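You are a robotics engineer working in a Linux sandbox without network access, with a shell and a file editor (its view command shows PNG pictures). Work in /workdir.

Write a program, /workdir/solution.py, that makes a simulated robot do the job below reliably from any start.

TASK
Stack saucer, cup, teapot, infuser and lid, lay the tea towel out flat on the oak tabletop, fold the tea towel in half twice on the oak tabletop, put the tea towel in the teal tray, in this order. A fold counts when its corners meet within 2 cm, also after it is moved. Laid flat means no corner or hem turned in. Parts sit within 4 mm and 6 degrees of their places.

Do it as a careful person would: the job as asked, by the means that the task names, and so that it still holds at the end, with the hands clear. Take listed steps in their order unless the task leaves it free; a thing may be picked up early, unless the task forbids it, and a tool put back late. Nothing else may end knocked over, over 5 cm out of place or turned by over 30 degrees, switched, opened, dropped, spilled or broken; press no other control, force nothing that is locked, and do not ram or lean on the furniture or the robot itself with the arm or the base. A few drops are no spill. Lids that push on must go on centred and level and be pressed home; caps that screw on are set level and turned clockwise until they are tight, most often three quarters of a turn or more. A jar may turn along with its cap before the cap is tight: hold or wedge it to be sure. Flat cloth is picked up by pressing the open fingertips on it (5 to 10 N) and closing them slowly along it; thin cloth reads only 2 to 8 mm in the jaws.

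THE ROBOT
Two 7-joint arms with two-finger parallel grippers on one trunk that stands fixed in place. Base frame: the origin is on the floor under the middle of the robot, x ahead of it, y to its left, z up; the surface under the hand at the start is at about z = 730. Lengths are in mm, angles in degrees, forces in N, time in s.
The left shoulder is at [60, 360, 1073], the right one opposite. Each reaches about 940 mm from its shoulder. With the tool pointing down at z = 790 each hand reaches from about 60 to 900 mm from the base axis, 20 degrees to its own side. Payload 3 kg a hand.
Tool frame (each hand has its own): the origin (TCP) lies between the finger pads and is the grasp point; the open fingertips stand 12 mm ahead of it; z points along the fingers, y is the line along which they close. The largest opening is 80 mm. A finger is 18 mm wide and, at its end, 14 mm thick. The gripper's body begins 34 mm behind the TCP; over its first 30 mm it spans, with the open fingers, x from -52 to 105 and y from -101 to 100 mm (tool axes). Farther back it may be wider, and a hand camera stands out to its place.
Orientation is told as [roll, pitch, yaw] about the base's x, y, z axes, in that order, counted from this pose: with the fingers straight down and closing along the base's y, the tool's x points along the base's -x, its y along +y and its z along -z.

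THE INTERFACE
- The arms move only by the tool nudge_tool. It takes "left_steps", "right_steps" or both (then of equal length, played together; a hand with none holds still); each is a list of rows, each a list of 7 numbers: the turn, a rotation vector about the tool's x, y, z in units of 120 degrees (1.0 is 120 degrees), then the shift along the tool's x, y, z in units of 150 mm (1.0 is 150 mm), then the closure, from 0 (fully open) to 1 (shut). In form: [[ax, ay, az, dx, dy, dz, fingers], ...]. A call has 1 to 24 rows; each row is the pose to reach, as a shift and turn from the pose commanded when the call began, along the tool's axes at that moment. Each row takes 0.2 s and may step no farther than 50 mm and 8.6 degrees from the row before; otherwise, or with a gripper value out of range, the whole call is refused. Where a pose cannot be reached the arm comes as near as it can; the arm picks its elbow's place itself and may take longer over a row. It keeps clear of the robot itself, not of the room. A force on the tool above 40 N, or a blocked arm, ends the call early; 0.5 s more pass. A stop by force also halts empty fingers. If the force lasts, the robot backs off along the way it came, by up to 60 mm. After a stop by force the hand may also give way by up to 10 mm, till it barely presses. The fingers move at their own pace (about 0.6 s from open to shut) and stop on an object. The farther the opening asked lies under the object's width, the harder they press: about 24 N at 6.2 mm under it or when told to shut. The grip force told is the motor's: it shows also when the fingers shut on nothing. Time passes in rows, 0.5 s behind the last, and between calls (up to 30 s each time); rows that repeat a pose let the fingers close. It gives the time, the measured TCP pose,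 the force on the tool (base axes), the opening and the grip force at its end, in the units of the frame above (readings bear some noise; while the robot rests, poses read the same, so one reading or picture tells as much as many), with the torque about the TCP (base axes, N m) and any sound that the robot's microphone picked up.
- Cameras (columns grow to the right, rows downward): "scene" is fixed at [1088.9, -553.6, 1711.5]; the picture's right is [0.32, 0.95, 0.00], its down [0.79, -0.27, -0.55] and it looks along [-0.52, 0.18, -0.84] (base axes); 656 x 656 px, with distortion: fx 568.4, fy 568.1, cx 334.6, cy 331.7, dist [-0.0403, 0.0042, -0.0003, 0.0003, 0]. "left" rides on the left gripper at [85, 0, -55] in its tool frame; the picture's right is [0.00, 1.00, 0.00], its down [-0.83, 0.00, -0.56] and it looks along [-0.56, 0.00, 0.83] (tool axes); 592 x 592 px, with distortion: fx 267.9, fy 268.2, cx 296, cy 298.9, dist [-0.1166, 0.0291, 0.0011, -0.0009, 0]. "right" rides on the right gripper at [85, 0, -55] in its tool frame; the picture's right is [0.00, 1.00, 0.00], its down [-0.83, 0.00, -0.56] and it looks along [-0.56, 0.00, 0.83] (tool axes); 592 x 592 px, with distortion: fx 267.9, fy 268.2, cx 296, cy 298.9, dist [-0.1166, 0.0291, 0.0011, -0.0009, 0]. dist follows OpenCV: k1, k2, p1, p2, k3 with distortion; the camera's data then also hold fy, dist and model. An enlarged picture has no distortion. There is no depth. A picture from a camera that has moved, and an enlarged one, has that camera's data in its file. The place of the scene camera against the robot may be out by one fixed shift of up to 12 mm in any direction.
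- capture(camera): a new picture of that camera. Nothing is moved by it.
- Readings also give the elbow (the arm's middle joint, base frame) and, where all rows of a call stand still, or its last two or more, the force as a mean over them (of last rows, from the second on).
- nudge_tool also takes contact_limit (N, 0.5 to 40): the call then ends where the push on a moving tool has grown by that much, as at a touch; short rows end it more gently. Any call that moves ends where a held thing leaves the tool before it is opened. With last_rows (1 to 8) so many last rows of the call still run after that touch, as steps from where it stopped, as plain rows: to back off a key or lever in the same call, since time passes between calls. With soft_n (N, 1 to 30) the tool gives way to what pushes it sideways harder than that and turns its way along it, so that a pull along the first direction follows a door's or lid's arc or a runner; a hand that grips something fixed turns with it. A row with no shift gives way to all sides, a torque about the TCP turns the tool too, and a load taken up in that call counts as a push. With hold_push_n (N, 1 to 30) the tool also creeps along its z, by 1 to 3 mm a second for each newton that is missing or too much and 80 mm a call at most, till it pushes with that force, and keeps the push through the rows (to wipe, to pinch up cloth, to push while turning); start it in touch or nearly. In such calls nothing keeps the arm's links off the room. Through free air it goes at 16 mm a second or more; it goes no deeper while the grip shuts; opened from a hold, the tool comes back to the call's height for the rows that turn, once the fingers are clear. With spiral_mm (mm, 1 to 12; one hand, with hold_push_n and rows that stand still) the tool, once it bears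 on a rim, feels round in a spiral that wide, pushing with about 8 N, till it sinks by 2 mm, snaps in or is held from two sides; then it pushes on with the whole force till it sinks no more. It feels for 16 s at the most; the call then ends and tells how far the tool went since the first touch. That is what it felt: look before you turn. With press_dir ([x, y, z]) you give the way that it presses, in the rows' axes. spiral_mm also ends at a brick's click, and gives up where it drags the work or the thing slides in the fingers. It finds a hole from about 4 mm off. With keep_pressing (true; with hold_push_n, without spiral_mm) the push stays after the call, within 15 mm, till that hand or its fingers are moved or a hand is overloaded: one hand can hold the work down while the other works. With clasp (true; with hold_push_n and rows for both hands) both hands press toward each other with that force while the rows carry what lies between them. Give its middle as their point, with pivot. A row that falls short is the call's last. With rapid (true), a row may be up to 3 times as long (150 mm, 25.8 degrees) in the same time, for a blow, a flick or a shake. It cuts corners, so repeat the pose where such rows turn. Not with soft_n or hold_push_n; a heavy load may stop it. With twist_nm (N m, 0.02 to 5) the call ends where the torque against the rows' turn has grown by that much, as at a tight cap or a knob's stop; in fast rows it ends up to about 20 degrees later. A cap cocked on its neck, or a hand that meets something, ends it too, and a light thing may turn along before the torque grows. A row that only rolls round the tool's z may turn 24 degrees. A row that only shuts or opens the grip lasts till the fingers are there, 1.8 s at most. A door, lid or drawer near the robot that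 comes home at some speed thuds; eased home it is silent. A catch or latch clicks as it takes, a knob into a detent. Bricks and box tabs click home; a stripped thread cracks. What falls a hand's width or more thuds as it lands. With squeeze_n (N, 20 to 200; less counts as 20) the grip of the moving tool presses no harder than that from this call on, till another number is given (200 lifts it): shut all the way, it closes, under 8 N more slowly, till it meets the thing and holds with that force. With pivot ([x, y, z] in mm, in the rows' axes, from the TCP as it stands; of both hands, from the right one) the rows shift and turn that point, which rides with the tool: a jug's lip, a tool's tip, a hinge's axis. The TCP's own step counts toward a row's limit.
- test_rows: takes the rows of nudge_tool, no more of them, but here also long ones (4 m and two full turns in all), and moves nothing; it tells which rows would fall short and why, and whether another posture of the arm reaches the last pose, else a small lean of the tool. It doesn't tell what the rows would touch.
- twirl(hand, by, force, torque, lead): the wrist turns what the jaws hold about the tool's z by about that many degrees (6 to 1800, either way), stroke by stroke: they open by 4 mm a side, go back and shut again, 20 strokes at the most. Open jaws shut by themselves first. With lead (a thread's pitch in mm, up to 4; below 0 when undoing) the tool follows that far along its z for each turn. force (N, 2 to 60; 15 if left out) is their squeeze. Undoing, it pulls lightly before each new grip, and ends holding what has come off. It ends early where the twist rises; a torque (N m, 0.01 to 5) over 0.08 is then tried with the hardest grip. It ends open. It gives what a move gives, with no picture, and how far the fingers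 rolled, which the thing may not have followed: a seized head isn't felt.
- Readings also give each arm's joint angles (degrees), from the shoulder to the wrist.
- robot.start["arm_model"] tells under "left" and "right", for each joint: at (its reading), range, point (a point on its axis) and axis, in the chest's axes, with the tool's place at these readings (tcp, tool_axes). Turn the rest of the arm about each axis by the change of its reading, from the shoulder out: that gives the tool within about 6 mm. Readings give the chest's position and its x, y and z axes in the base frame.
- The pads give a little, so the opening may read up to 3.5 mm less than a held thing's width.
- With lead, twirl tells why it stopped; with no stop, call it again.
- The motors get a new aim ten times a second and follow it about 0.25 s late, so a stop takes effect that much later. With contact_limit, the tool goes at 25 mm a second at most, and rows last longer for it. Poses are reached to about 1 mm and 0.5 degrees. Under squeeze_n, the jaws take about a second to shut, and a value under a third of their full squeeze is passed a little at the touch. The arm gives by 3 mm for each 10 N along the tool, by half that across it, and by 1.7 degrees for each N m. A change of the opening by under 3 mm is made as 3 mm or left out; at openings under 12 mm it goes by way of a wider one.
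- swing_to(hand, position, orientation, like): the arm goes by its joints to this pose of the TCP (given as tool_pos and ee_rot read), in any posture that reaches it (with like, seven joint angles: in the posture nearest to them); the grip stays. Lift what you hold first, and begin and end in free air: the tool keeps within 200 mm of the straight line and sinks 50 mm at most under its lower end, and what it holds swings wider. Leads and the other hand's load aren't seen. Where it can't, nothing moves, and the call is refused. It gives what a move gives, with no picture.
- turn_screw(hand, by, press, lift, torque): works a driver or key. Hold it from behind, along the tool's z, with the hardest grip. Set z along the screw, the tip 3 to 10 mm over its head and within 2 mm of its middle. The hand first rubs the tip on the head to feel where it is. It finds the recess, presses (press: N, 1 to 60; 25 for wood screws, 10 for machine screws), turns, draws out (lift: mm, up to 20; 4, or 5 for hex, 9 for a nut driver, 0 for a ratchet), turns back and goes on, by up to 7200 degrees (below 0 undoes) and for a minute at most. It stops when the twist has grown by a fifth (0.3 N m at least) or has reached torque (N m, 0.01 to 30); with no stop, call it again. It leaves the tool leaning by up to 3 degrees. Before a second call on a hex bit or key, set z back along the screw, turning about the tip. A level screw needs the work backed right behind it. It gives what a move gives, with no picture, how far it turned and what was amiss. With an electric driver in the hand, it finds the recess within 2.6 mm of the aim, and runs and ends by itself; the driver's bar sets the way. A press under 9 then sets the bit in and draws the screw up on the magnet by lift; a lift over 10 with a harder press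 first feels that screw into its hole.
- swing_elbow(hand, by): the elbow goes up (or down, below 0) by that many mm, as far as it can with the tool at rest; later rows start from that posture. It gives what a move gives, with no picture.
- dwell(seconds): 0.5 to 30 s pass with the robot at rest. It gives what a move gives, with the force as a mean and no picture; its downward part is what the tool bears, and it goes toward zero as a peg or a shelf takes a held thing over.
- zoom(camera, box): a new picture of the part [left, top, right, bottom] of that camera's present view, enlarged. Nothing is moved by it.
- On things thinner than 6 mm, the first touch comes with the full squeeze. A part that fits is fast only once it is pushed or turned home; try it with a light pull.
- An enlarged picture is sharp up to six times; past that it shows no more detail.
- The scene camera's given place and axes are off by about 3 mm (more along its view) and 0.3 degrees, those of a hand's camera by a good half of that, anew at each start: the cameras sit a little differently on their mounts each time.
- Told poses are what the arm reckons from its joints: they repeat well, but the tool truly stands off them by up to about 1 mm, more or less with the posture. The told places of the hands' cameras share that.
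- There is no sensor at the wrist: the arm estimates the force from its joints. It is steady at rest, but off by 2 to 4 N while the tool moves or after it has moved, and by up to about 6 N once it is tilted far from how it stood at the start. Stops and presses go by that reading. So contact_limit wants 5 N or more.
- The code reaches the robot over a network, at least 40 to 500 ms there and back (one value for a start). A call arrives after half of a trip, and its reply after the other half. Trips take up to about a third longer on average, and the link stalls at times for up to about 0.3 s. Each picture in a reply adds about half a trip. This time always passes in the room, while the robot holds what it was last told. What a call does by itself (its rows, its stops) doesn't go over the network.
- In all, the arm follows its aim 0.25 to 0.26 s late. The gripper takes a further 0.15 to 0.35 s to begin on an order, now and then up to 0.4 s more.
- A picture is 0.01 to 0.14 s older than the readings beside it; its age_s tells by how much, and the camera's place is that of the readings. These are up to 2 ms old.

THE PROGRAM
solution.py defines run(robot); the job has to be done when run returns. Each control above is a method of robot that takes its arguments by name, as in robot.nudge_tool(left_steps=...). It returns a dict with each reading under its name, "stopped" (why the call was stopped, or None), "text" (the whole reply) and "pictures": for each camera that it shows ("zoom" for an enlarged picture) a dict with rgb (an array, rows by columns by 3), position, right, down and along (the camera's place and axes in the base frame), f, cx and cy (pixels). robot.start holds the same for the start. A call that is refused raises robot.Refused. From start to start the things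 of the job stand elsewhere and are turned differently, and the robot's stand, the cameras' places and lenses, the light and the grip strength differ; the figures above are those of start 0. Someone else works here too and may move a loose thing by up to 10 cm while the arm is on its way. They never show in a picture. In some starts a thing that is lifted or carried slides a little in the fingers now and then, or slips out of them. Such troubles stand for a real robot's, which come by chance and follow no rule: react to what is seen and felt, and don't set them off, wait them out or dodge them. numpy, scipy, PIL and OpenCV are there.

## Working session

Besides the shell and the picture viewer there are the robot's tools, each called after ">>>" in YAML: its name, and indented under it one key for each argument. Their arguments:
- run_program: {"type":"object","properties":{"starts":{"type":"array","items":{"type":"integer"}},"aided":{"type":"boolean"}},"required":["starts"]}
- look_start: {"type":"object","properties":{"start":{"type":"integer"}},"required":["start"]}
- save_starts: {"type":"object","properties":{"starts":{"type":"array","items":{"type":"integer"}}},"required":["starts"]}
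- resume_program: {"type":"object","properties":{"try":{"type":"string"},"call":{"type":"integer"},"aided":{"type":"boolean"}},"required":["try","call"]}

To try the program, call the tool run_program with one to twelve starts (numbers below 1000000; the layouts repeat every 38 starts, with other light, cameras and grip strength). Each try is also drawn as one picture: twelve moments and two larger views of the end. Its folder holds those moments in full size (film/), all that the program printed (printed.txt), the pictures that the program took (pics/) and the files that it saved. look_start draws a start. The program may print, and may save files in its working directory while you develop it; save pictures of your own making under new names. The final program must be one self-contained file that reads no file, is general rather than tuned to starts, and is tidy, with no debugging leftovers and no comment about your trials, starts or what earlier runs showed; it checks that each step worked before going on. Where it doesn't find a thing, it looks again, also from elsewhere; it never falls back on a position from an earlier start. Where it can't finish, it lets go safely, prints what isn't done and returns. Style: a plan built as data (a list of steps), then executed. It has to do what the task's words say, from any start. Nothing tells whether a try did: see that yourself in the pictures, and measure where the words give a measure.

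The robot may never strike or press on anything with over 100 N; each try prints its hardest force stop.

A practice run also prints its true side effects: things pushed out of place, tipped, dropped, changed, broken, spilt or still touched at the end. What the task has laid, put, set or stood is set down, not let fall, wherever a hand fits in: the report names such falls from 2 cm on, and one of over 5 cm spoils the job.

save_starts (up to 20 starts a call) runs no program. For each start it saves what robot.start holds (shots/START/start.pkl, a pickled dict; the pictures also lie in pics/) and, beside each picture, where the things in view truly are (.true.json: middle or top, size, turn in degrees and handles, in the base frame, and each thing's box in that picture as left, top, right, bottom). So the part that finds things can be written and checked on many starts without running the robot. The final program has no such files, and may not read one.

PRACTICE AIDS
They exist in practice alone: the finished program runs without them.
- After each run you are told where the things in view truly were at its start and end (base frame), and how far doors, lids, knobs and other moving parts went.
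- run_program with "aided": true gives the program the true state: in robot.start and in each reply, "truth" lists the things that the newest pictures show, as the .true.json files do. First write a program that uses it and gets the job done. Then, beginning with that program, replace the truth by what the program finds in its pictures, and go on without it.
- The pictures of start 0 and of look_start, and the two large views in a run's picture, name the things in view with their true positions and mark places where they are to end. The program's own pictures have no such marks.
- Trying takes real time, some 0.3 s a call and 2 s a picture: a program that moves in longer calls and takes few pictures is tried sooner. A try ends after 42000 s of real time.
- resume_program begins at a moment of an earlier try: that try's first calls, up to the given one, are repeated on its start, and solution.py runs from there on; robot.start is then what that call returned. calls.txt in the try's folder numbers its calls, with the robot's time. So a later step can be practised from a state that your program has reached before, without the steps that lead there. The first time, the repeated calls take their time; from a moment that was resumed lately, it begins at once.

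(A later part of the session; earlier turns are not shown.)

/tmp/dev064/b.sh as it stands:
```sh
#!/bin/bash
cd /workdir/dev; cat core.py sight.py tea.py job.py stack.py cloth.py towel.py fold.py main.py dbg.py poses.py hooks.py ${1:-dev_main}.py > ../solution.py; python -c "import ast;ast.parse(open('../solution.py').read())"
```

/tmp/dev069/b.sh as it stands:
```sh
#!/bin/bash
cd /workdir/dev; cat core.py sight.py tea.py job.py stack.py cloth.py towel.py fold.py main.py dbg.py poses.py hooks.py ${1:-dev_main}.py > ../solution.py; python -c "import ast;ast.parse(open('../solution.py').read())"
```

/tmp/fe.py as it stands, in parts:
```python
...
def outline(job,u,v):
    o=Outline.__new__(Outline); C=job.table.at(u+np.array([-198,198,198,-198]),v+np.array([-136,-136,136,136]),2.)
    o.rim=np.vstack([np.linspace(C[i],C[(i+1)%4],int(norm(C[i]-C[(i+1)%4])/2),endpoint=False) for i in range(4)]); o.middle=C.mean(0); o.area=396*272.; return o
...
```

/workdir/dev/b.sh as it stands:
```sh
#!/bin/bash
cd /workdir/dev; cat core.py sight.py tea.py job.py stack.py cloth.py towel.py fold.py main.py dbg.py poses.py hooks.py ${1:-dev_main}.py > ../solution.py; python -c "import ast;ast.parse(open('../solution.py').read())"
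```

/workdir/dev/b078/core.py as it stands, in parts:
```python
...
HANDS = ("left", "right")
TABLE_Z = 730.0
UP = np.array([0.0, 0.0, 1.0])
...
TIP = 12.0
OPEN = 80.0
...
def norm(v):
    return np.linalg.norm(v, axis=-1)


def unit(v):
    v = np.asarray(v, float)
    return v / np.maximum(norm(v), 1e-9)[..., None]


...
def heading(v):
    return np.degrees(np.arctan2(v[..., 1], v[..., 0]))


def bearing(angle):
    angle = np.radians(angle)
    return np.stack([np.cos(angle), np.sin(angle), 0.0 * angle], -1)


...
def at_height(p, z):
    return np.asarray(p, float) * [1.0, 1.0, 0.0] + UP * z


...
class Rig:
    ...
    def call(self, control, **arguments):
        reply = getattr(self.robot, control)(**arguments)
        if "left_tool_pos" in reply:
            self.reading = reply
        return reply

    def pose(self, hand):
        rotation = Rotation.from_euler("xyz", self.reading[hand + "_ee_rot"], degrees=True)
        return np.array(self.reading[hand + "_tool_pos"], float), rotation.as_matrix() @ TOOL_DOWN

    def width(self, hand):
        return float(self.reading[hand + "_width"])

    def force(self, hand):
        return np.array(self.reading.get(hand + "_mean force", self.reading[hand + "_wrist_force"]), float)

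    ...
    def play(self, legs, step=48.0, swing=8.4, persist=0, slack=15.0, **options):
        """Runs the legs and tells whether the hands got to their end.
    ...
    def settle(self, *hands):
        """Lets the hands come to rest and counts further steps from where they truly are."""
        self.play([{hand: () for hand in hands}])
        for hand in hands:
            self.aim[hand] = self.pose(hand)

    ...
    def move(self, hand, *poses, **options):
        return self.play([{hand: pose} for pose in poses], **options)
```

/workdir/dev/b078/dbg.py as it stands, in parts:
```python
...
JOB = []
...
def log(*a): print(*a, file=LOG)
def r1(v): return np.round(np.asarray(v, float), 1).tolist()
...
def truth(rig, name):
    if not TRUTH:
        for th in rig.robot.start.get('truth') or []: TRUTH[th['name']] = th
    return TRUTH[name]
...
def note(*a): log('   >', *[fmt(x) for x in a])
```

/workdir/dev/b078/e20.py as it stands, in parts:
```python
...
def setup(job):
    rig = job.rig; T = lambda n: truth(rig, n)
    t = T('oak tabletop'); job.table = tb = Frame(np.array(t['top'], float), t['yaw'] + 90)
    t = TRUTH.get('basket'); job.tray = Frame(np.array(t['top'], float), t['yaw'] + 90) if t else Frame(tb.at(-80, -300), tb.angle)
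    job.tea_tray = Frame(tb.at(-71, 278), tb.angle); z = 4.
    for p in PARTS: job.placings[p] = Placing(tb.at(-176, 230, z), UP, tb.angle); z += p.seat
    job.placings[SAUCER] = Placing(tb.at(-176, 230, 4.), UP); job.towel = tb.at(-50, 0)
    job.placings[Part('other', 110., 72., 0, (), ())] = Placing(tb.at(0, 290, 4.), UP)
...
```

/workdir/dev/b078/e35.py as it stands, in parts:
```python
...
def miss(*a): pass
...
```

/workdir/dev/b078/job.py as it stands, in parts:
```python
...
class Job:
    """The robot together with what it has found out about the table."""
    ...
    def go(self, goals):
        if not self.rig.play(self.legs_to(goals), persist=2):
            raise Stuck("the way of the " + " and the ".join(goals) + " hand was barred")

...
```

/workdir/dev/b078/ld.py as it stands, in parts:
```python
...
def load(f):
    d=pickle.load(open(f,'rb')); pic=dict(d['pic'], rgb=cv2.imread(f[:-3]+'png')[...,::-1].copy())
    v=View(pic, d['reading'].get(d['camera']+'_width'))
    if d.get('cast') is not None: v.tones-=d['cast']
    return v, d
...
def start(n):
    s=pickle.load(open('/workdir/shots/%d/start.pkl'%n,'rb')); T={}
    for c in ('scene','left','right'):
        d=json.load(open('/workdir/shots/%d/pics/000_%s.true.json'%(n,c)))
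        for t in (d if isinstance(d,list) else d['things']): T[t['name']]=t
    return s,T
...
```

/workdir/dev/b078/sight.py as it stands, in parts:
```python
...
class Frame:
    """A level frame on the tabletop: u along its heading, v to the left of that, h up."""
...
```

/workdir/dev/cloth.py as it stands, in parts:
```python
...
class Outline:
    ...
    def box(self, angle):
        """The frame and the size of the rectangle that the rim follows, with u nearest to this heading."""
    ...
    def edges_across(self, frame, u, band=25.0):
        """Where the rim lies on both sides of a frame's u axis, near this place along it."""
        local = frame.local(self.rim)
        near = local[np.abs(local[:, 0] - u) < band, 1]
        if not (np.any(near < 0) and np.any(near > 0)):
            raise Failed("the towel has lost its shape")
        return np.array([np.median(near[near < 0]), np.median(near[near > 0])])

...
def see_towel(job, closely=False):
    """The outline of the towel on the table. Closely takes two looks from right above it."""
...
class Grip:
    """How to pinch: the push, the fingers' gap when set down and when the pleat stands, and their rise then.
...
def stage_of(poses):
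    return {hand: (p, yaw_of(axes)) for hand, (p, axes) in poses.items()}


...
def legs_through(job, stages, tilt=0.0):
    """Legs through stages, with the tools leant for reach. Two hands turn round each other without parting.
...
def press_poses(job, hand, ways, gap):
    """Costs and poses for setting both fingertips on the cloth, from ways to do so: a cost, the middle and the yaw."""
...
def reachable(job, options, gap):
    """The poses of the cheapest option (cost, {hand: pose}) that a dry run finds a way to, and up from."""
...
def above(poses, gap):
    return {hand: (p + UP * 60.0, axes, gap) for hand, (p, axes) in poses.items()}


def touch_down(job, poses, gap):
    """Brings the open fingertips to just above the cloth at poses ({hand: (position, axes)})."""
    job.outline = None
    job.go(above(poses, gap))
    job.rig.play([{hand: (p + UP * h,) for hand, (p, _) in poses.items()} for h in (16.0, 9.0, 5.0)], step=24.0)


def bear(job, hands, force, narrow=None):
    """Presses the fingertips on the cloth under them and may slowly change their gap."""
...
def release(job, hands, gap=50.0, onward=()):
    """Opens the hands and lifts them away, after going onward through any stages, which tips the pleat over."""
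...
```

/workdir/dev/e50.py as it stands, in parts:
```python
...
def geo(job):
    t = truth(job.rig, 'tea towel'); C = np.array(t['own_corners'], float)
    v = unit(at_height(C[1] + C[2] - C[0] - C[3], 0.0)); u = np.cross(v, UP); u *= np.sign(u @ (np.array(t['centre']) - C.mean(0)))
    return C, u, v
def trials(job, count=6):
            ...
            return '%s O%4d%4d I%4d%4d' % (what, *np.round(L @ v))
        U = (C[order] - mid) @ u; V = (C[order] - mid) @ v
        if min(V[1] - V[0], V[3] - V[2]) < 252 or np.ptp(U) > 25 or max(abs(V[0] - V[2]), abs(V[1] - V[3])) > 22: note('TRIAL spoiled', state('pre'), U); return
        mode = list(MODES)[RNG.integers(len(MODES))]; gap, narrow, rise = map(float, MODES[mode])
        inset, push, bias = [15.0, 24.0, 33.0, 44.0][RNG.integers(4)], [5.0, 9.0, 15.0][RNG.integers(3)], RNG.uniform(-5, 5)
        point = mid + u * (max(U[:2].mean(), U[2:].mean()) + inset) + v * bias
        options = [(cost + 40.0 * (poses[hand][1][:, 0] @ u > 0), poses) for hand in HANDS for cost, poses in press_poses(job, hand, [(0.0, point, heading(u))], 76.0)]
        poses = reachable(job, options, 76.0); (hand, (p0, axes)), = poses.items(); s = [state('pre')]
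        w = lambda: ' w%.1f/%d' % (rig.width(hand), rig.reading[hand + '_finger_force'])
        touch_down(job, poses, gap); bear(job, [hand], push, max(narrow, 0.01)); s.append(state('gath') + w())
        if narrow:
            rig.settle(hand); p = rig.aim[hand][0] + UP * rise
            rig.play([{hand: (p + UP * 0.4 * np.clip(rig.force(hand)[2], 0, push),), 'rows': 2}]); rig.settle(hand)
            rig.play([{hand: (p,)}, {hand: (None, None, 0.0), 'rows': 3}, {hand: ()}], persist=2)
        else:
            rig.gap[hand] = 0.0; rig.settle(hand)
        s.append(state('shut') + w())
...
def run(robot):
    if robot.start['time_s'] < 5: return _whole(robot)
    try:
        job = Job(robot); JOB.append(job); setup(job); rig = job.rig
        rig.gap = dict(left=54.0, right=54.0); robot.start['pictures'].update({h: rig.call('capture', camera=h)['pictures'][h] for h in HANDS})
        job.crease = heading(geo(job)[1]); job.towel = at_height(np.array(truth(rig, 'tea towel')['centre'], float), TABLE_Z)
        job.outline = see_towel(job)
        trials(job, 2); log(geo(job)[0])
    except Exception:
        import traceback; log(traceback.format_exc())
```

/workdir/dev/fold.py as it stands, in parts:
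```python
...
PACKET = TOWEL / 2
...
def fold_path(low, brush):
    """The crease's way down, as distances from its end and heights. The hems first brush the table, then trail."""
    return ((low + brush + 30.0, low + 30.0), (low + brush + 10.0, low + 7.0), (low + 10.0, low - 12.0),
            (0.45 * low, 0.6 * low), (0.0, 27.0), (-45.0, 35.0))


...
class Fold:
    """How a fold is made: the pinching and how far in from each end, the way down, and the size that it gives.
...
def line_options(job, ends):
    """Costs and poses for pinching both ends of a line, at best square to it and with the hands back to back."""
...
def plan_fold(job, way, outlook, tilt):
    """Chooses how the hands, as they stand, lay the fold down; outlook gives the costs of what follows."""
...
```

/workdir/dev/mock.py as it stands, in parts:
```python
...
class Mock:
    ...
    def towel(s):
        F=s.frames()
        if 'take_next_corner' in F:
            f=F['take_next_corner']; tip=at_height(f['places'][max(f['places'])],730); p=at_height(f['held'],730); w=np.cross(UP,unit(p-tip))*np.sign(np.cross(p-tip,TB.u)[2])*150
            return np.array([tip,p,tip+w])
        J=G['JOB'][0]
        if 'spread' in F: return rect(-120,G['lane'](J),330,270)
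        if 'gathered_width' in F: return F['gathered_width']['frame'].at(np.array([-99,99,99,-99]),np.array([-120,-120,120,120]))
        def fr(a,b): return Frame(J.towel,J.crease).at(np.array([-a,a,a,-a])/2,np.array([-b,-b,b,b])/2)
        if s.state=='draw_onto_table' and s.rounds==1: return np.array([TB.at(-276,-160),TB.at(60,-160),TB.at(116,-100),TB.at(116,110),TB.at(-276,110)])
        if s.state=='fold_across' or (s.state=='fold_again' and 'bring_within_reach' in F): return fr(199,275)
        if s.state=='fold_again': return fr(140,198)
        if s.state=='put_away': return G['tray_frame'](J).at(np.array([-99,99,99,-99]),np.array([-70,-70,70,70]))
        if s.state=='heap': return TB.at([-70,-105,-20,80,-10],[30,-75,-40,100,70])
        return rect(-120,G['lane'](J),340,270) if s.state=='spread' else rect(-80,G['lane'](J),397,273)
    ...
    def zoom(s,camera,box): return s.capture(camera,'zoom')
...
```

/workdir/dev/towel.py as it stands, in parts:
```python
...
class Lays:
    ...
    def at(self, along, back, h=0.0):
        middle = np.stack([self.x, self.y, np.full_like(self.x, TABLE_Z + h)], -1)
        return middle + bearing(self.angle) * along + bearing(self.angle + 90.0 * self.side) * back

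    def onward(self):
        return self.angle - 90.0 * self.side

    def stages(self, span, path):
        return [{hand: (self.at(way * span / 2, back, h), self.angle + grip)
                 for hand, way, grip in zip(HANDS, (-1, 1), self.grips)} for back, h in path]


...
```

```bash
cd /workdir; diff dev/b078/fold.py dev/fold.py; diff dev/b078/cloth.py dev/cloth.py; sed -n 340,362p dev/core.py; grep -h " fold \|^fold" runs/072_start620/log.txt | cut -c1-330 | head
```

```text
6,8c6,8
< TILT = 35.0
< SCOOP_IN = 6.0
< INTO_TRAY = ((160.0, 120.0), (85.0, 125.0), (18.0, 100.0), (-43.0, 55.0), (-39.0, 28.0))
---
> RIDGE = 64.0
> SCOOP_IN = 10.5
> INTO_TRAY = ((135.0, 122.0), (85.0, 125.0), (18.0, 100.0), (-43.0, 55.0), (-39.0, 28.0))
18a19,49
> def pinch_single(job, poses):
>     """Pinches both ends of a line on one layer of cloth."""
>     if not pinch(job, poses, PLEAT):
>         raise Failed("the towel's middle line was not gripped")
> 
> 
> def pinch_double(job, poses):
>     """Pinches a line on two layers: first its creased end, which is lifted so that both rise in a ridge to the open end.
> 
>     A pleat there that has not taken both layers is smoothed out and made again with a harder push.
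>     """
>     rig, grip = job.rig, DOUBLE_PLEAT
>     second, first = sorted(HANDS, key=lambda hand: poses[hand][0] @ bearing(job.crease))
>     if not pinch(job, {first: poses[first]}, PLEAT):
>         raise Failed("the towel's crease was not gripped")
>     (p, axes), line = rig.aim[first], at_height(poses[second][0] - poses[first][0], 0.0)
>     top = p + UP * RIDGE + unit(line) * (norm(line) - np.sqrt(norm(line) ** 2 - RIDGE ** 2) - 2.0)
>     leant = poses_of({first: (top, yaw_of(axes)), second: stage_of(poses)[second]})[first][1]
>     axes = max(axes, leant, key=lambda x: arm_gap(posed_balls(first, top, x), posed_balls(second, *poses[second])))
>     rig.move(first, (top, axes), step=20.0, persist=2); miss(job, 'ridge')
>     open_end = {second: poses[second]}
>     touch_down(job, open_end, grip.gap)
>     for push in grip.push + np.array([0.0, 4.0]):
>         if gather(job, open_end, replace(grip, push=push)):
>             return
>         miss(job, 'thin')
>         release(job, [second], grip.narrow)
>         press(job, open_end, grip.narrow, push, OPEN); miss(job, 'smoothed')
>     raise Failed("the towel's middle line was not gripped")
> 
> 
21,22c52,57
<     """How a fold is made: the grip and how far in from each end, the way down, the size that it gives, and the pull."""
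<     grip: Grip
---
>     """How a fold is made: the pinching and how far in from each end, the way down, and the size that it gives.
> 
>     The half that comes to lie below takes the longer way round the bend at the table. Tools that are tilted toward
>     the trailing cloth add a bend the other way, which evens that out.
>     """
>     pinching: object
26c61
<     pull: float
---
>     tilt: float
29,30c64,65
< FIRST_FOLD = Fold(ONE_LAYER, (INSET, INSET), fold_path(194.0, 55.0), TOWEL / (2, 1) + 4.0, 0.0)
< SECOND_FOLD = Fold(TWO_LAYERS, (INSET + 6.0, INSET - 4.0), fold_path(120.0, 85.0), PACKET[::-1] + 4.0, 3.0)
---
> FIRST_FOLD = Fold(pinch_single, (INSET, INSET), fold_path(190.0, 55.0), TOWEL / (2, 1) + 4.0, 45.0)
> SECOND_FOLD = Fold(pinch_double, (INSET + 7.0, INSET - 4.0), fold_path(116.0, 85.0), PACKET[::-1] + 4.0, 55.0)
55,56c90,91
< def move_folded(job, frame, goal):
<     """Slides the folded towel by its middle from one frame to another, and looks at it there."""
---
> def move_towel(job, frame, goal):
>     """Slides the towel by its middle from one frame to another, by at most a quarter turn at a time, and looks at it there."""
57a93,96
>     if abs(turned) > 100.0:
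>         halfway = Frame(goal.centre, frame.angle + turned / 2)
>         move_towel(job, frame, halfway)
>         return move_towel(job, job.outline.box(halfway.angle)[0], goal)
59c98
<     job.towel, job.crease = goal.centre, job.crease + turned
---
>     job.towel, job.crease = goal.centre, goal.angle
72c111
< def line_options(job, ends, gap):
---
> def line_options(job, ends):
77c116
<         for cost, poses in press_pairs(job, dict(zip(HANDS, order)), gap):
---
>         for cost, poses in press_pairs(job, dict(zip(HANDS, order)), PLEAT.gap):
83,84c122,124
< def bring_within_reach(job, frame, size):
<     """Slides the towel to where both hands can pinch its middle line, the frame's u, if they can't do so well here."""
---
> def bring_within_reach(job, reluctance):
>     """Slides the towel to where both hands can pinch its middle line, if that is so much easier than where it lies."""
>     frame, size = job.outline.box(job.crease)
86c126
<     moving = 60.0 + piece_cost(job, middles, angles, size) + norm(middles - frame.centre) / 10.0 + np.abs(angles - frame.angle) / 5.0
---
>     moving = reluctance + piece_cost(job, middles, angles, size) + norm(middles - frame.centre) / 10.0 + np.abs(angles - frame.angle) / 5.0
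91,92c131,133
<         pinches = line_options(job, there.at(np.array([-1.0, 1.0]) * (size[0] / 2 - INSET), 0.0), 60.0)
<         options += [(cost + min(more for more, _ in pinches), there, pinches)] if pinches else []
---
>         if not options or cost < options[0][0] + 60.0:
>             pinches = line_options(job, there.at(np.array([-1.0, 1.0]) * (size[0] / 2 - INSET), 0.0))
>             options += [(cost + min(more for more, _ in pinches), there, pinches)] if pinches else []
95c136
<             reachable(job, sorted(pinches, key=lambda option: option[0])[:2], 60.0)
---
>             reachable(job, sorted(pinches, key=lambda option: option[0])[:3], PLEAT.gap)
98,99c139,140
<         raise Failed("no place was found to fold the towel again")
<     note('within', cost, job.table.local(there.centre), there.angle - job.table.angle)
---
>         raise Failed("no place was found to fold the towel")
>     note('within', cost, job.table.local(there.centre), there.angle - job.table.angle, there is frame)
101c142
<         move_folded(job, frame, there)
---
>         move_towel(job, frame, there)
104,106c145,147
< def plan_fold(job, hang, path, outlook, tilt):
<     """Chooses how the hands, as they stand, lay down a towel that hangs so far; outlook gives the costs of what follows."""
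<     aim = job.rig.aim
---
> def plan_fold(job, way, outlook, tilt):
>     """Chooses how the hands, as they stand, lay the fold down; outlook gives the costs of what follows."""
>     aim, path = job.rig.aim, way.path
124c165
<     costs += outlook(lays.at(0.0, hang / 2 - 16.0), lays.onward())
---
>     costs += outlook(lays.at(0.0, way.size[0] / 2 - 20.0), lays.onward())
127,128c168
<                        lambda index: legs_through(job, [lift] + lays[index].stages(span, path), tilt * lays[index].side))], tilt
< 
---
>                        lambda index: legs_through(job, [lift] + lays[index].stages(span, path), tilt * lays[index].side))]
130,131d169
< def lay_fold(job, lay, tilt, way):
<     """Lifts the pinched line and pulls it taut, till both halves hang together, and lays them down.
133,139c171,175
<     The half that comes to lie below takes the longer way round the bend at the table. Tools that are tilted toward
<     the trailing cloth add a bend the other way, which evens that out.
<     """
<     line = job.rig.aim["right"][0] - job.rig.aim["left"][0]
<     lift = {hand: (p + unit(line) * side * way.pull / 2, yaw)
<             for side, (hand, (p, yaw)) in zip((-1, 1), raised(job, HANDS, way.path[0][1] + 5.0).items())}
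<     *stages, tipping = lay.stages(norm(line) + way.pull, way.path)
---
> def lay_fold(job, poses, lay, tilt, way):
>     """Lifts the line that was pinched at these poses, till both halves hang together, and lays them down."""
>     lift = {hand: (at_height(p, TABLE_Z + way.path[0][1] + 5.0), yaw) for hand, (p, yaw) in stage_of(poses).items()}
>     *stages, tipping = lay.stages(norm(lift["left"][0] - lift["right"][0]), way.path)
>     convey(job, [lift], 28.0); peek(job, way)
141d176
<     note('tilt', tilt, [np.degrees(np.arcsin(-axes[:, 2] @ bearing(lay.onward()))) for _, axes in poses_of(stages[2], tilt * lay.side).values()])
145,162c180,190
< def fold(job, angle, way, outlook):
<     """Folds the towel on the middle line that runs about along a heading, and checks the outline that this gives.
< 
<     A pleat that has not taken every layer is smoothed out and made again with a harder push.
<     """
<     grip = way.grip
<     for push in grip.push + np.array([0.0, 3.0, 6.0]):
<         frame, size = job.outline.box(angle)
<         places = (size[0] / 2 - np.array(way.insets)) * (-1.0, 1.0)
<         ends = [frame.at(u, job.outline.edges_across(frame, u * 0.8).mean()) for u in places]
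<         note('ends', [job.table.local(e) for e in ends], 'towel')
<         poses = reachable(job, line_options(job, ends, grip.gap), grip.gap)
<         job.go(above(poses, grip.gap))
<         try:
<             lay, tilt = plan_fold(job, way.size[0], way.path, outlook, TILT)
<         except Stuck:
<             lay, tilt = plan_fold(job, way.size[0], way.path, outlook, TILT / 3)
<         if pinch(job, poses, replace(grip, push=push)):
---
> def fold(job, way, outlook):
>     """Folds the towel on the middle line that runs along job.crease, and checks the outline that this gives."""
>     frame, size = job.outline.box(job.crease)
>     places = (size[0] / 2 - np.array(way.insets)) * (-1.0, 1.0)
>     ends = [frame.at(u, job.outline.edges_across(frame, u * 0.8).mean()) for u in places]
>     note('ends', [job.table.local(e) for e in ends], 'towel')
>     poses = reachable(job, line_options(job, ends), PLEAT.gap)
>     job.go(above(poses, PLEAT.gap))
>     for tilt in (way.tilt, 32.0, 12.0):
>         with suppress(Stuck):
>             lay = plan_fold(job, way, outlook, tilt)
164,168d191
<         miss(job, 'thin')
<         release(job, HANDS, grip.narrow)
<         press(job, poses, grip.narrow, push, grip.gap + 6.0)
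<         release(job, HANDS, grip.gap + 6.0)
<         job.outline = see_towel(job, closely=True); miss(job, 'smoothed')
170c193,195
<         raise Failed("the towel's middle line was not gripped")
---
>         raise Stuck("no way was found to lay the fold down")
>     note('tilt', tilt)
>     way.pinching(job, poses)
173,174c198,199
<     lay_fold(job, lay, tilt, way)
<     job.towel = lay.at(0.0, way.size[0] / 2 - 16.0)
---
>     lay_fold(job, poses, lay, tilt, way)
>     job.towel = lay.at(0.0, way.size[0] / 2 - 20.0)
184c209,211
<     fold(job, job.table.angle + 90.0, FIRST_FOLD, outlook)
---
>     job.crease = job.table.angle + 90.0
>     bring_within_reach(job, 160.0)
>     fold(job, FIRST_FOLD, outlook)
191a219,222
> def tray_hand(job):
>     return min(HANDS, key=lambda hand: norm(job.tray.centre - SHOULDER[hand]))
> 
> 
193,195c224,228
<     """How far packets lie from the place beside the tray, with the crease toward it, from which they go in."""
<     tray = tray_frame(job)
<     return np.minimum(np.abs(wrap(creases - tray.angle + 90.0)) / 2.0, 25.0) + norm(middles - tray.at(0.0, 220.0)) / 15.0
---
>     """How badly packets lie for being taken by the crease and drawn into the tray."""
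>     tray, grips = tray_frame(job), middles + bearing(creases) * (PACKET[1] / 2 - SCOOP_IN)
>     along, back, _ = np.moveaxis(tray.local(grips), -1, 0)
>     cost = np.minimum(np.abs(wrap(creases - tray.angle + 90.0)) / 2.0, 25.0) + np.hypot(along, back - 170.0) / 15.0
>     return cost + lacking(back, 162.0, 3.0) + np.minimum(chatter_cost(tray_hand(job), grips), 90.0) / 3
200,201c233,234
<     bring_within_reach(job, *job.outline.box(job.crease))
<     fold(job, job.crease, SECOND_FOLD, partial(boarding_cost, job))
---
>     bring_within_reach(job, 60.0)
>     fold(job, SECOND_FOLD, partial(boarding_cost, job))
206,208c239,244
<     frame, size = job.outline.box(job.crease)
<     if abs(wrap(frame.angle - tray.angle + 90.0)) > 20.0 or abs(tray.local(frame.centre)[0]) > 50.0:
<         move_folded(job, frame, Frame(tray.at(0.0, 225.0), tray.angle - 90.0))
---
>     hand, (frame, size) = tray_hand(job), job.outline.box(job.crease)
>     places = tray.at(np.arange(-100.0, 101.0, 20.0), 235.0)
>     costs = boarding_cost(job, places, tray.angle - 90.0)
>     note('boarding', boarding_cost(job, frame.centre, frame.angle), costs.min(), tray.local(frame.centre), wrap(frame.angle - tray.angle + 90.0))
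>     if boarding_cost(job, frame.centre, frame.angle) > costs.min() + 16.0:
>         move_towel(job, frame, Frame(places[np.argmin(costs)], tray.angle - 90.0))
211c247,248
<     options = [option for hand in HANDS for option in press_poses(job, hand, [(0.0, grip, frame.angle + 90.0)], SCOOP.gap)]
---
>     along, back, _ = tray.local(grip)
>     path = [tray.at(along, max(back - 60.0, 160.0), 120.0)] + [tray.at(0.0, v, h) for v, h in INTO_TRAY]
214,216c251,252
<         (hand, (p, axes)), = poses.items()
<         yaw = yaw_of(axes) + tray.angle - 90.0 - frame.angle
<         return [{hand: (p + UP * 25.0, yaw_of(axes))}] + [{hand: (tray.at(0.0, v, h), yaw)} for v, h in INTO_TRAY]
---
>         p, yaw = stage_of(poses)[hand]
>         return [{hand: (p + UP * 25.0, yaw)}] + [{hand: (q, yaw + tray.angle - 90.0 - frame.angle)} for q in path]
218c254,255
<     poses = reachable(job, [(cost + sum(stage_cost(job, x) for x in stages_of(poses)[1:4]), poses) for cost, poses in options], SCOOP.gap)
---
>     options = press_poses(job, hand, [(0.0, grip, frame.angle + 90.0)], SCOOP.gap)
>     poses = reachable(job, [(cost + sum(stage_cost(job, x) for x in stages_of(poses)[1:5]), poses) for cost, poses in options], SCOOP.gap)
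222c259
<         convey(job, stages_of(poses)[:3], step=20.0); miss(job, 'rim'); convey(job, stages_of(poses)[3:], step=20.0); miss(job, 'in')
---
>         convey(job, stages_of(poses), step=20.0); miss(job, 'in')
224c261
<     release(job, list(poses), 26.0)
---
>     release(job, [hand], 26.0)
229c266,269
<     """Puts the packet in the tray and checks that it lies there as it was folded."""
---
>     """Puts the packet in the tray and checks that it lies there as it was folded.
> 
>     A crease that gives no grip on all four layers has a loose outer loop, so the corners of that packet do not meet.
>     """
232c272
<     for _ in range(4):
---
>     for _ in range(2):
210,212c210,213
< ONE_LAYER = Grip(9.0, 50.0, 18.0, 3.1, (3.1,))
< TWO_LAYERS = Grip(9.0, 54.0, 20.0, 3.5, (5.3, 2.3), 3.3)
< SCOOP = Grip(9.0, 46.0, 18.0, 2.6, (5.3, 2.0), 3.4, 7.5)
---
> PLEAT = Grip(9.0, 76.0, 18.0, 12.5, (0.0,))
> DOUBLE_PLEAT = replace(PLEAT, least=3.5)
> SCOOP = Grip(9.0, 45.0, 18.0, 2.6, (5.3, 2.0), 3.4, 7.5)
> PRESSING_LEANS = (-40.0, -30.0, -20.0, -12.0, -6.0, 0.0, 6.0, 12.0, 20.0, 30.0, 40.0)
234a236,241
> def forearm_cost(job, balls):
>     """A cost that grows as the wrist or the forearm nears the tea things. The balls leave some 12 mm to spare."""
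>     room = clear_of_china(job, balls - UP * BALLS[:, None], BALLS)[..., 3:].min(-1)
>     return lacking(room, 10.0, 3.0) + (room < -12.0) * IMPOSSIBLE
> 
> 
279c286
<         cost = cost + lacking(room, 35.0, 4.0) + lacking(room, 20.0, 1.0)
---
>         cost = cost + lacking(room, 35.0, 4.0) + lacking(room, 20.0, 1.0) + np.minimum(forearm_cost(job, arms[-1]), 300.0)
352c359
<     """A cost for how badly a hand could press on the table in a pose."""
---
>     """A cost for how badly a hand could press on the table in a pose. No tray's rim may be near or between the fingers."""
354c361,365
<     return cost + lacking(wrist_bend(hand, posed_balls(hand, p, axes)), 3.0, 2.5) if cost < IMPOSSIBLE else cost
---
>     if cost >= IMPOSSIBLE:
>         return cost
>     balls, across = posed_balls(hand, p, axes), p + np.linspace(-1.0, 1.0, 11)[:, None] * axes[:, 1] * (gap / 2 + 14.0)
>     cost += (np.abs(clear_of_trays(job, across)).min() < 18.0) * IMPOSSIBLE
>     return cost + lacking(wrist_bend(hand, balls), 3.0, 2.5) + forearm_cost(job, balls)
360c371
<     for (extra, point, yaw), half_turn, lean in product(ways, (0.0, 180.0), np.arange(-40.0, 41.0, 10.0)):
---
>     for (extra, point, yaw), half_turn, lean in product(ways, (0.0, 180.0), PRESSING_LEANS):
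    def play(self, legs, step=48.0, swing=8.4, persist=0, slack=15.0, **options):
        """Runs the legs and tells whether the hands got to their end.

        A call ends early where soft cloth shifts in the fingers as if it were lost, or where a row falls a little
        short; persist goes on so many times.
        """
        rows = self.samples(legs, step, swing)
        while rows:
            part, rows = rows[:21], rows[21:]
            reply = self.call("nudge_tool", **{hand + "_steps": self.steps(hand, part) for hand in part[0]}, **options)
            lost = re.search(r"row (\d+).*left the tool", reply["stopped"] or "")
            short = re.search(r"as far as the arm can: row (\d+)", reply["text"])
            exact = self.near(part[-1], 15.0) and not (reply["stopped"] or short or "hold_push_n" in options)
            for hand, (p, axes, gap) in part[-1].items():
                self.aim[hand], self.gap[hand] = (p, axes) if exact else self.pose(hand), gap
            if reply["stopped"] or not self.near(part[-1], slack):
                done = min(int((lost or short or (0, 1))[1]), len(part))
                if not (persist and (lost or short and not reply["stopped"] and self.near(part[done - 1], 30.0))):
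                    return False
                rows, persist = self.samples(part[done - bool(lost):] + rows, step, swing), persist - 1
        return True

    def shortfall(self, legs):
   > STEP fold the tea towel in half 434.80 863
   > choose lay the fold down 55.05 13.28 0 ((l [45.0, 96.0, 35.0] -90) (r [44.0, -136.0, 35.0] 90))
   > fold [-83.0, -26.0, 2.0] [-83.4, -25.8, 0.0] 2.51 [199.3, 278.0] [3.7, 5.2, 0.8, 0.7] 3.51 1.01 279.26 TRUE[[-175,-168,5],[-187,106,1],[-182,110,1],[-170,-165,1]] 0.52
   > MISS fold [[3,-138,5],[-8,135,1],[-4,139,1],[8,-136,1]] f1 [7,6] max 277 top 13 w [] t 476.8
   > STEP fold the tea towel in half again 476.80 948
   > choose lay the fold down 81.77 5.72 inf 
   > choose lay the fold down 92.75 21.47 0 ((l [5.0, 17.0, 35.0] -90) (r [4.0, -137.0, 35.0] 90))
   > choose lay the fold down 79.67 4.94 inf 
   > choose lay the fold down 89.65 20.24 0 ((l [4.0, 16.0, 35.0] -89) (r [4.0, -136.0, 35.0] 90))
   > choose lay the fold down 79.78 5.08 inf 
```

```bash
cd /workdir; for d in runs/086_*; do echo $d; awk '/STEP fold the tea towel in half [0-9]/{on=1} /STEP (trials|lay|fold 2)/{on=0} on && /> (tilt|fold |FAILED|MISS (fold|down))/' $d/log.txt | sed 's/TRUE.*//; s/> fold \[[^]]*\] \[[^]]*\]/fold/' | cut -c1-125 | grep -v "MISS down" | head -12; done | grep -v "FAILED.*edges" | head -75; cat /tmp/f1.py
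```

```text
runs/086_start649
   > tilt 45.00
   fold -0.55 [201.4, 277.5] [6.1, 7.6, 3.3, 2.4] 5.97 1.02 280.53 
   > MISS fold [[-2,-138,3],[1,136,2],[3,140,1],[-2,-137,1]] f1 [2,5] max 278 top 12 w [] t 240.3
   > tilt 45.00
   fold 1.60 [192.0, 283.3] [11.0, 7.8, 5.2, 7.0] 13.59 0.98 289.26 
   > MISS fold [[10,-144,1],[0,133,2],[-6,143,1],[-4,-132,1]] f1 [19,13] max 288 top 24 w [] t 954.5
runs/086_start652
   > tilt 45.00
   fold -0.23 [199.5, 277.5] [5.8, 5.2, 3.9, 1.4] 3.95 1.01 280.47 
   > MISS fold [[0,-137,2],[0,139,2],[-2,138,1],[2,-140,1]] f1 [4,2] max 278 top 10 w [] t 232.2
   > tilt 45.00
   fold 0.09 [201.3, 276.0] [6.8, 5.3, 5.0, 0.7] 4.67 1.01 279.00 
   > MISS fold [[-1,140,5],[0,-139,1],[1,-138,7],[-1,137,6]] f1 [3,6] max 278 top 14 w [] t 956.5
runs/086_start653
   > tilt 45.00
   fold -4.64 [202.6, 287.5] [15.9, 11.3, 10.1, 2.5] 16.63 1.05 280.63 
   > MISS fold [[10,151,1],[-26,-124,1],[14,-150,5],[2,124,8]] f1 [29,48] max 301 top 17 w [] t 232.5
   > tilt 45.00
   fold -0.78 [196.2, 281.9] [8.2, 4.1, 6.9, 1.9] 4.87 1.00 283.73 
   > MISS fold [[0,143,1],[-4,-135,1],[5,-141,4],[-2,134,6]] f1 [10,11] max 283 top 16 w [] t 485.9
runs/086_start655
   > tilt 45.00
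   fold -180.29 [201.0, 275.8] [7.5, 7.7, 2.7, 2.7] 6.55 1.01 277.66 
   > MISS fold [[-2,-138,3],[1,136,3],[0,139,1],[1,-137,2]] f1 [4,4] max 277 top 12 w [] t 301.6
   > tilt 45.00
   fold 5.69 [203.0, 289.4] [15.3, 19.1, 14.6, 8.6] 18.01 1.04 287.41 
   > MISS fold [[16,-154,1],[-30,121,1],[7,153,1],[7,-120,4]] f1 [35,49] max 307 top 19 w [] t 856.9
   > tilt 45.00
   fold 1.99 [184.9, 281.0] [5.5, 3.0, 1.7, 2.3] 3.81 0.95 283.28 
   > MISS fold [[-5,141,6],[2,-133,10],[6,-141,1],[-3,133,1]] f1 [9,12] max 281 top 18 w [] t 1085.3
runs/086_start658
   > tilt 45.00
   fold -181.47 [199.6, 274.6] [7.5, 5.9, 3.1, 3.8] 5.83 0.99 277.33 
   > MISS fold [[1,138,3],[-3,-138,1],[-1,-138,2],[3,138,5]] f1 [3,2] max 276 top 11 w [] t 433.1
runs/086_start661
   > tilt 45.00
   fold -0.93 [200.1, 274.9] [7.8, 8.0, 2.8, 1.4] 6.14 1.00 279.84 
   > MISS fold [[-3,-136,2],[3,139,3],[2,137,1],[-1,-140,2]] f1 [4,3] max 279 top 13 w [] t 387.6
   > tilt 45.00
   fold -0.16 [187.5, 280.6] [8.0, 5.8, 1.7, 3.0] 5.73 0.96 284.73 
   > MISS fold [[2,-143,1],[1,135,1],[-3,138,2],[0,-131,20]] f1 [23,5] max 281 top 20 w [] t 894.8
runs/086_start662
   > tilt 45.00
   fold 1.01 [182.6, 279.0] [6.1, 6.9, 0.9, 0.4] 7.47 0.94 283.38 
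   > MISS fold [[-3,133,5],[2,-142,2],[0,-131,2],[2,141,1]] f1 [10,11] max 283 top 28 w [] t 662.0
runs/086_start665
   > tilt 45.00
   fold 0.39 [200.0, 279.0] [7.1, 5.9, 4.1, 2.8] 4.84 1.02 280.51 
   > MISS fold [[0,-138,2],[-1,138,3],[-1,139,1],[1,-139,1]] f1 [2,2] max 278 top 9 w [] t 285.2
   > tilt 45.00
   fold 0.56 [198.4, 277.5] [6.7, 3.8, 3.7, 3.3] 4.49 1.00 280.53 
   > MISS fold [[0,137,4],[1,-138,1],[2,-138,3],[-2,138,7]] f1 [4,2] max 276 top 7 w [] t 772.0
runs/086_start667
   > tilt 45.00
   fold -1.76 [197.0, 273.0] [4.7, 10.0, 2.2, 8.4] 8.59 0.97 278.98 
   > MISS fold [[-9,-134,4],[8,138,2],[7,136,1],[-6,-139,4]] f1 [5,3] max 277 top 26 w [] t 295.9
runs/086_start670
   > tilt 45.00
   fold 1.95 [198.7, 276.9] [6.1, 5.8, 2.1, 0.7] 4.37 1.00 277.70 
   > MISS fold [[-5,138,1],[4,-138,1],[5,-137,3],[-4,137,3]] f1 [3,2] max 276 top 8 w [] t 250.1
runs/086_start674
   > tilt 45.00
   fold 1.05 [199.8, 272.8] [5.1, 8.5, 3.4, 12.9] 13.82 0.97 276.15 
   > MISS fold [[-2,-137,2],[1,139,7],[1,138,1],[0,-140,1]] f1 [4,6] max 279 top 25 w [] t 236.2
   > tilt 45.00
   fold 1.80 [181.8, 273.4] [4.5, 4.9, 0.8, 1.1] 4.79 0.92 277.77 
   > MISS fold [[-6,135,2],[7,-137,10],[2,-137,4],[-3,139,1]] f1 [5,8] max 276 top 27 w [] t 546.5
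   > tilt 45.00
   fold -1.28 [188.9, 277.8] [7.6, 4.3, 5.2, 0.6] 10.01 0.96 279.33 
   > MISS fold [[3,-140,1],[1,135,1],[-2,141,2],[-2,-135,4]] f1 [8,7] max 281 top 25 w [] t 748.0
runs/086_start681
   > tilt 45.00
   fold -1.37 [196.1, 276.2] [10.1, 2.3, 9.1, 2.0] 13.21 0.96 277.55 
   > MISS fold [[-2,140,4],[2,-138,1],[4,-138,3],[-3,135,5]] f1 [5,3] max 278 top 27 w [] t 255.7
import sys,re,glob,json,numpy as np
R=[]
for f in sorted(glob.glob('/workdir/runs/%s_start*/log.txt'%sys.argv[1])):
    on=False
    for l in open(f):
        if l.startswith('#'): n=int(l[1:].split()[0])
        if 'STEP' in l: on=bool(re.search(r'in half \d',l)); D=None
        if not on: continue
        if '> tilt' in l: tilt=float(l.split()[2])
        if '> fold ' in l: size=re.findall(r'\[[^\]]*\]',l)[2]
        m=re.search(r'MISS (pinched|down|fold) (\[\[.*?\]\])',l)
        if m:
            C=np.array(json.loads(m[2]))
            if m[1]=='pinched': P=C; continue
            top=[0,1] if C[[0,1],2].sum()>C[[3,2],2].sum() else [3,2]; bot=[3,2] if top==[0,1] else [0,1]
            d=(C[top]-C[bot])[:,:2]; d=d[np.argsort(C[top,1])]
            if m[1]=='down': D=d
            else: print(f.split('start')[1][:3],n,'t%d'%tilt,'down',D.T.tolist(),'end',d.T.tolist(),'z',C[top,2].tolist(),size); R.append(d[:,0])
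R=np.array(R); R=R[np.abs(R).max(1)<25]; print('top-bottom along onward: mean',R.mean().round(1),'sd',R.std().round(1))
```

```bash
cd /workdir; python - <<'E'
import re,glob,cv2,numpy as np
ims=[]
for s,k in ((667,0),(674,0),(681,0),(674,1),(653,0),(662,0)):
    n=0;c=0;on=False
    for l in open('runs/086_start%d/log.txt'%s):
        if l.startswith('#'):
            n=int(l[1:].split()[0])
            if 'capture' in l: cap=n
        if 'STEP' in l: on=bool(re.search(r'in half \d',l))
        if on and 'MISS down' in l: dn=n
        if on and 'MISS fold' in l:
            if c==k:
                print(s,dn,n,cap)
                a=[cv2.resize(cv2.imread('runs/086_start%d/shots/%03d.png'%(s,i)),(300,300),interpolation=cv2.INTER_AREA) for i in (dn,n)]
                ims.append(np.vstack(a)); break
            c+=1
cv2.imwrite('view/a.png',np.hstack(ims))
E
```

```text
667 155 166 165
674 136 146 145
681 143 154 153
674 312 322 321
653 128 139 138
662 355 366 365
```

View /workdir/view/a.png

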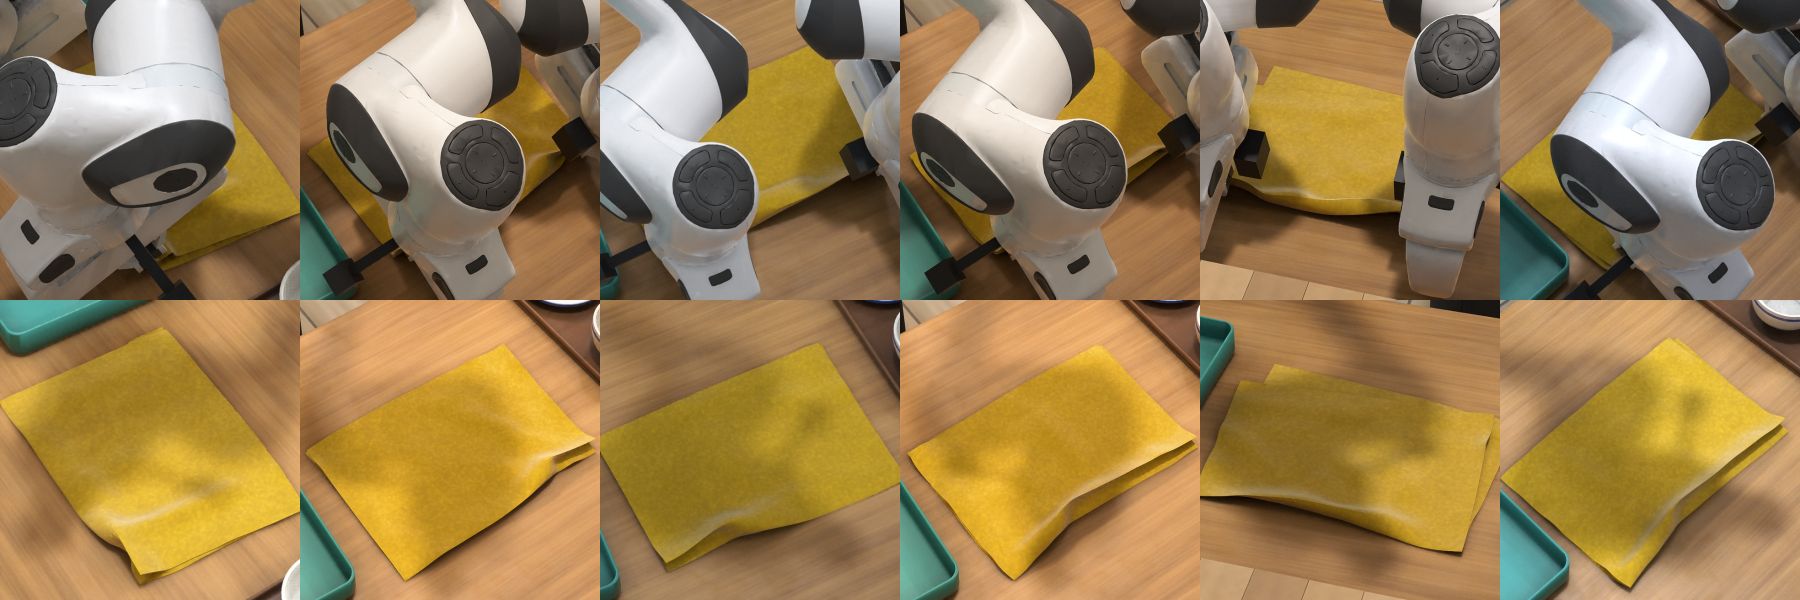

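```bash
cd /workdir; cat > dev/e51.py <<'E'

import json
PAR = dict(P=9.0, edge=1.5, lean=29.0, gap=54.0, narrow=20.0, rise=3.5, shut=(0.0,), push=9.0, tilt=35.0, low=120.0, off=0.0, order='both', cin=17.0, pull=0.0)
def params():
    f = '/workdir/dev/queue.json'; q = json.load(open(f))
    if q: PAR.update(q[0]); json.dump(q[1:], open(f, 'w'))
    log('   > PAR', PAR)
def geo(job):
    t = truth(job.rig, 'tea towel'); C = np.array(t['own_corners'], float)
    v = unit(at_height(C[1] + C[2] - C[0] - C[3], 0.0)); u = np.cross(v, UP); u *= np.sign(u @ (np.array(t['centre']) - C.mean(0)))
    return C, u, v
ORDER = [0, 1, 3, 2]
def layers(job, what):
    job.rig.call('capture', camera='scene'); C, u, v = geo(job); L = C[ORDER] - C.mean(0)
    log('   > LAYERS', what, 'u', r1(L @ u), 'v', r1(L @ v), 'z', r1(C[ORDER, 2] - 730), 'w', [job.rig.width(h) for h in HANDS])
    return L @ u
def packet(job, what, angle):
    C = np.array(truth(job.rig, 'tea towel')['own_corners'], float); first = np.argmax(C[:, 2]); o = ORDER[:2] if C[ORDER[0], 2] > C[ORDER[1], 2] else ORDER[1::-1]
    inner = {ORDER[0]: ORDER[2], ORDER[1]: ORDER[3]}; seq = [o[0], inner[o[0]], inner[o[1]], o[1]]
    L = Frame(C.mean(0), angle).local(C[seq]); side = np.sign((C.mean(0) - np.array(truth(job.rig, 'tea towel')['centre'])) @ bearing(angle + 90.0))
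    log('   > PACKET', what, 'out', r1(-L[:, 0]), 'hemward', r1(L[:, 1] * side), 'z', r1(L[:, 2]), 'spread', int(max(norm(a - b) for a in C for b in C)))
def margin_fold(job, outlook):
    rig = job.rig; grip = Grip(PAR['push'], PAR['gap'], PAR['narrow'], PAR['rise'], tuple(PAR['shut']))
    way = Fold(None, None, fold_path(PAR['low'], 85.0), PACKET[::-1] + 4.0, PAR['tilt'])
    frame, size = job.outline.box(job.crease)
    local = frame.local(job.outline.rim); hem = np.median(local[(np.abs(local[:, 1]) < 30.0) & (local[:, 0] < 0), 0])
    C, u, v = geo(job); note('hem', hem, 'true', frame.local(C[ORDER])[:, 0])
    places = np.array([hem + PAR['edge'] + 3.0, size[0] / 2 - PAR['cin']])
    ends = [frame.at(x, job.outline.edges_across(frame, x * 0.8).mean()) for x in places]
    options = []
    for cost, poses in line_options(job, ends):
        hand = min(HANDS, key=lambda h: norm((poses[h][0] - ends[0])[:2])); p, axes = poses[hand]; s = axes[:, 2] @ frame.u
        if s > np.sin(np.radians(PAR['lean'] - 1)):
            options.append((cost, {**poses, hand: (p + frame.u * (9.0 * np.sqrt(1 - s * s) - TIP * s - 3.0), axes)}))
    poses = reachable(job, options, grip.gap); hemh = min(HANDS, key=lambda h: norm((poses[h][0] - ends[0])[:2]))
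    job.go(above(poses, grip.gap))
    for tilt in (way.tilt, 28.0, 12.0):
        with suppress(Stuck):
            lay = plan_fold(job, way, outlook, tilt); break
    note('tilt', tilt)
    look = lambda: rig.zoom(hemh, rig.pose(hemh)[0] + rig.pose(hemh)[1][:, 2] * 8.0, 45.0)
    poses = {h: (p + bearing(lay.onward()) * 0.0, a) for h, (p, a) in poses.items()}
    touch_down(job, poses, grip.gap); look()
    if PAR['narrow'] > 1: 
        bear(job, HANDS, grip.push, grip.narrow); look(); layers(job, 'gathered'); rig.settle(*HANDS)
        risen = {hand: (rig.aim[hand][0] + UP * grip.rise,) for hand in HANDS}
        rig.play([dict({hand: (risen[hand][0] + UP * 0.4 * np.clip(rig.force(hand)[2], 0.0, grip.push),) for hand in HANDS}, rows=2)]); rig.settle(*HANDS)
        for gap in grip.shut:
            rig.play([risen, dict(dict.fromkeys(HANDS, (None, None, gap)), rows=3), dict.fromkeys(HANDS, ())], persist=2)
            if all(rig.reading[hand + "_finger_force"] > 3.0 for hand in HANDS): break
    else:
        bear(job, HANDS, grip.push, 0.01); rig.gap.update(left=0.0, right=0.0); rig.settle(*HANDS)
    look(); layers(job, 'shut')
    job.crease = float(lay.onward())
    lift = {hand: (at_height(p, TABLE_Z + way.path[0][1] + 5.0), yaw) for hand, (p, yaw) in stage_of(poses).items()}
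    *stages, tipping = lay.stages(norm(lift["left"][0] - lift["right"][0]) + PAR['pull'], way.path)
    rig.play(legs_through(job, [lift]), step=28.0, persist=4, slack=28.0); look(); layers(job, 'hang')
    rig.play(legs_through(job, [lift] + stages, tilt * lay.side), step=28.0, persist=4, slack=28.0); miss(job, 'down'); packet(job, 'down', job.crease)
    release(job, HANDS, 24.0, [tipping]); job.towel = lay.at(0.0, way.size[0] / 2 - 20.0)
    job.outline = see_towel(job, closely=True); miss(job, 'fold'); packet(job, 'fold', job.crease)
def run(robot):
    try:
        job = Job(robot); JOB.append(job); setup(job); rig = job.rig; params()
        rig.gap = dict(left=54.0, right=54.0); robot.start['pictures'].update({h: rig.call('capture', camera=h)['pictures'][h] for h in HANDS})
        C, u, v = geo(job); job.crease = heading(u); job.towel = at_height(np.array(truth(rig, 'tea towel')['centre'], float), TABLE_Z)
        if C[:2, 2].sum() < C[2:, 2].sum(): ORDER[:] = [3, 2, 0, 1]
        for _ in range(2):
            U = layers(job, 'start'); lack = PAR['P'] - (U[:2].mean() - U[2:].mean())
            if lack < 2.5: break
            C, u, v = geo(job); point = at_height(C[ORDER[:2]].mean(0), TABLE_Z) + u * 110.0
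            poses = reachable(job, [x for hand in HANDS for x in press_poses(job, hand, [(0.0, point, heading(u))], OPEN)], OPEN); (hand, (p, axes)), = poses.items()
            touch_down(job, poses, OPEN); bear(job, [hand], 4.0)
            rig.move(hand, (rig.aim[hand][0] + u * (lack + 1.0),), (), step=6.0, hold_push_n=4.0, press_dir=[float(x) for x in -axes[2]]); release(job, [hand], OPEN)
        layers(job, 'slid')
        job.outline = see_towel(job, closely=True)
        margin_fold(job, partial(boarding_cost, job))
    except Exception:
        import traceback; log(traceback.format_exc())
E
echo '[]' > dev/queue.json; bash dev/b.sh e51
```

```text
(no output)
```

>>> resume_program:
  try: "072_start620"
  call: 296
  aided: true

```text
start 620: the program ran to its end; ended at 581 s after 61 calls; force stops 0; side effects: none; picture: runs/087_start620/film.png
truly, at the start (base frame, mm): blue-rimmed saucer middle [392.0, 152.0, 741.0], turned -45.0 degrees; wide teacup middle [488.0, 248.0, 759.0], turned 135.0 degrees; little teapot middle [496.0, 364.0, 770.0], turned -45.0 degrees; tea infuser middle [355.0, 288.0, 758.0], turned -45.0 degrees; teapot lid middle [293.0, 227.0, 748.0], turned -45.0 degrees; tea towel middle [610.0, 62.0, 748.0], its own corners [[541.0, 33.0, 731.0], [546.0, -38.0, 731.0], [641.0, -14.0, 759.0], [624.0, 179.0, 752.0]], 24% lying open; oak tabletop top [680.0, 114.0, 730.0], turned -45.0 degrees; basket top [817.0, -166.0, 734.0], turned -47.0 degrees; wooden tea tray middle [433.0, 260.0, 737.0], turned -45.0 degrees; teal tray middle [817.0, -166.0, 747.0], turned -47.0 degrees; coffee mill drawer middle [811.0, 589.0, 944.0], slid to -0.0 (shut 0.0, open 70.0); coffee mill middle [792.0, 608.0,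 982.0], turned 45.0 degrees
truly, at the end (base frame, mm): blue-rimmed saucer middle [392.0, 152.0, 741.0], turned -45.0 degrees; wide teacup middle [383.0, 141.0, 764.0], turned -135.0 degrees; little teapot middle [392.0, 150.0, 817.0], turned 47.0 degrees; tea infuser middle [390.0, 151.0, 837.0], turned -46.0 degrees; teapot lid middle [390.0, 151.0, 869.0], turned -93.0 degrees; tea towel middle [614.0, 53.0, 747.0], its own corners [[647.0, 117.0, 733.0], [527.0, 92.0, 736.0], [518.0, 124.0, 733.0], [663.0, 107.0, 731.0]], 22% lying open; oak tabletop top [680.0, 114.0, 730.0], turned -45.0 degrees; basket top [817.0, -166.0, 734.0], turned -47.0 degrees; teal tray middle [817.0, -166.0, 747.0], turned -47.0 degrees
truly, parts that move: coffee mill drawer slides from 0 (shut) to 70 (open) mm: -0 at the start, -0 to -0 on the way, -0 at the end; pepper mill crank turns from 0 (shut) to 360 (open) degrees: 0 at the start, 0 to 0 on the way, 0 at the end; coffee mill crank turns from 0 (shut) to 360 (open) degrees: -0 at the start, -0 to -0 on the way, -0 at the end
```

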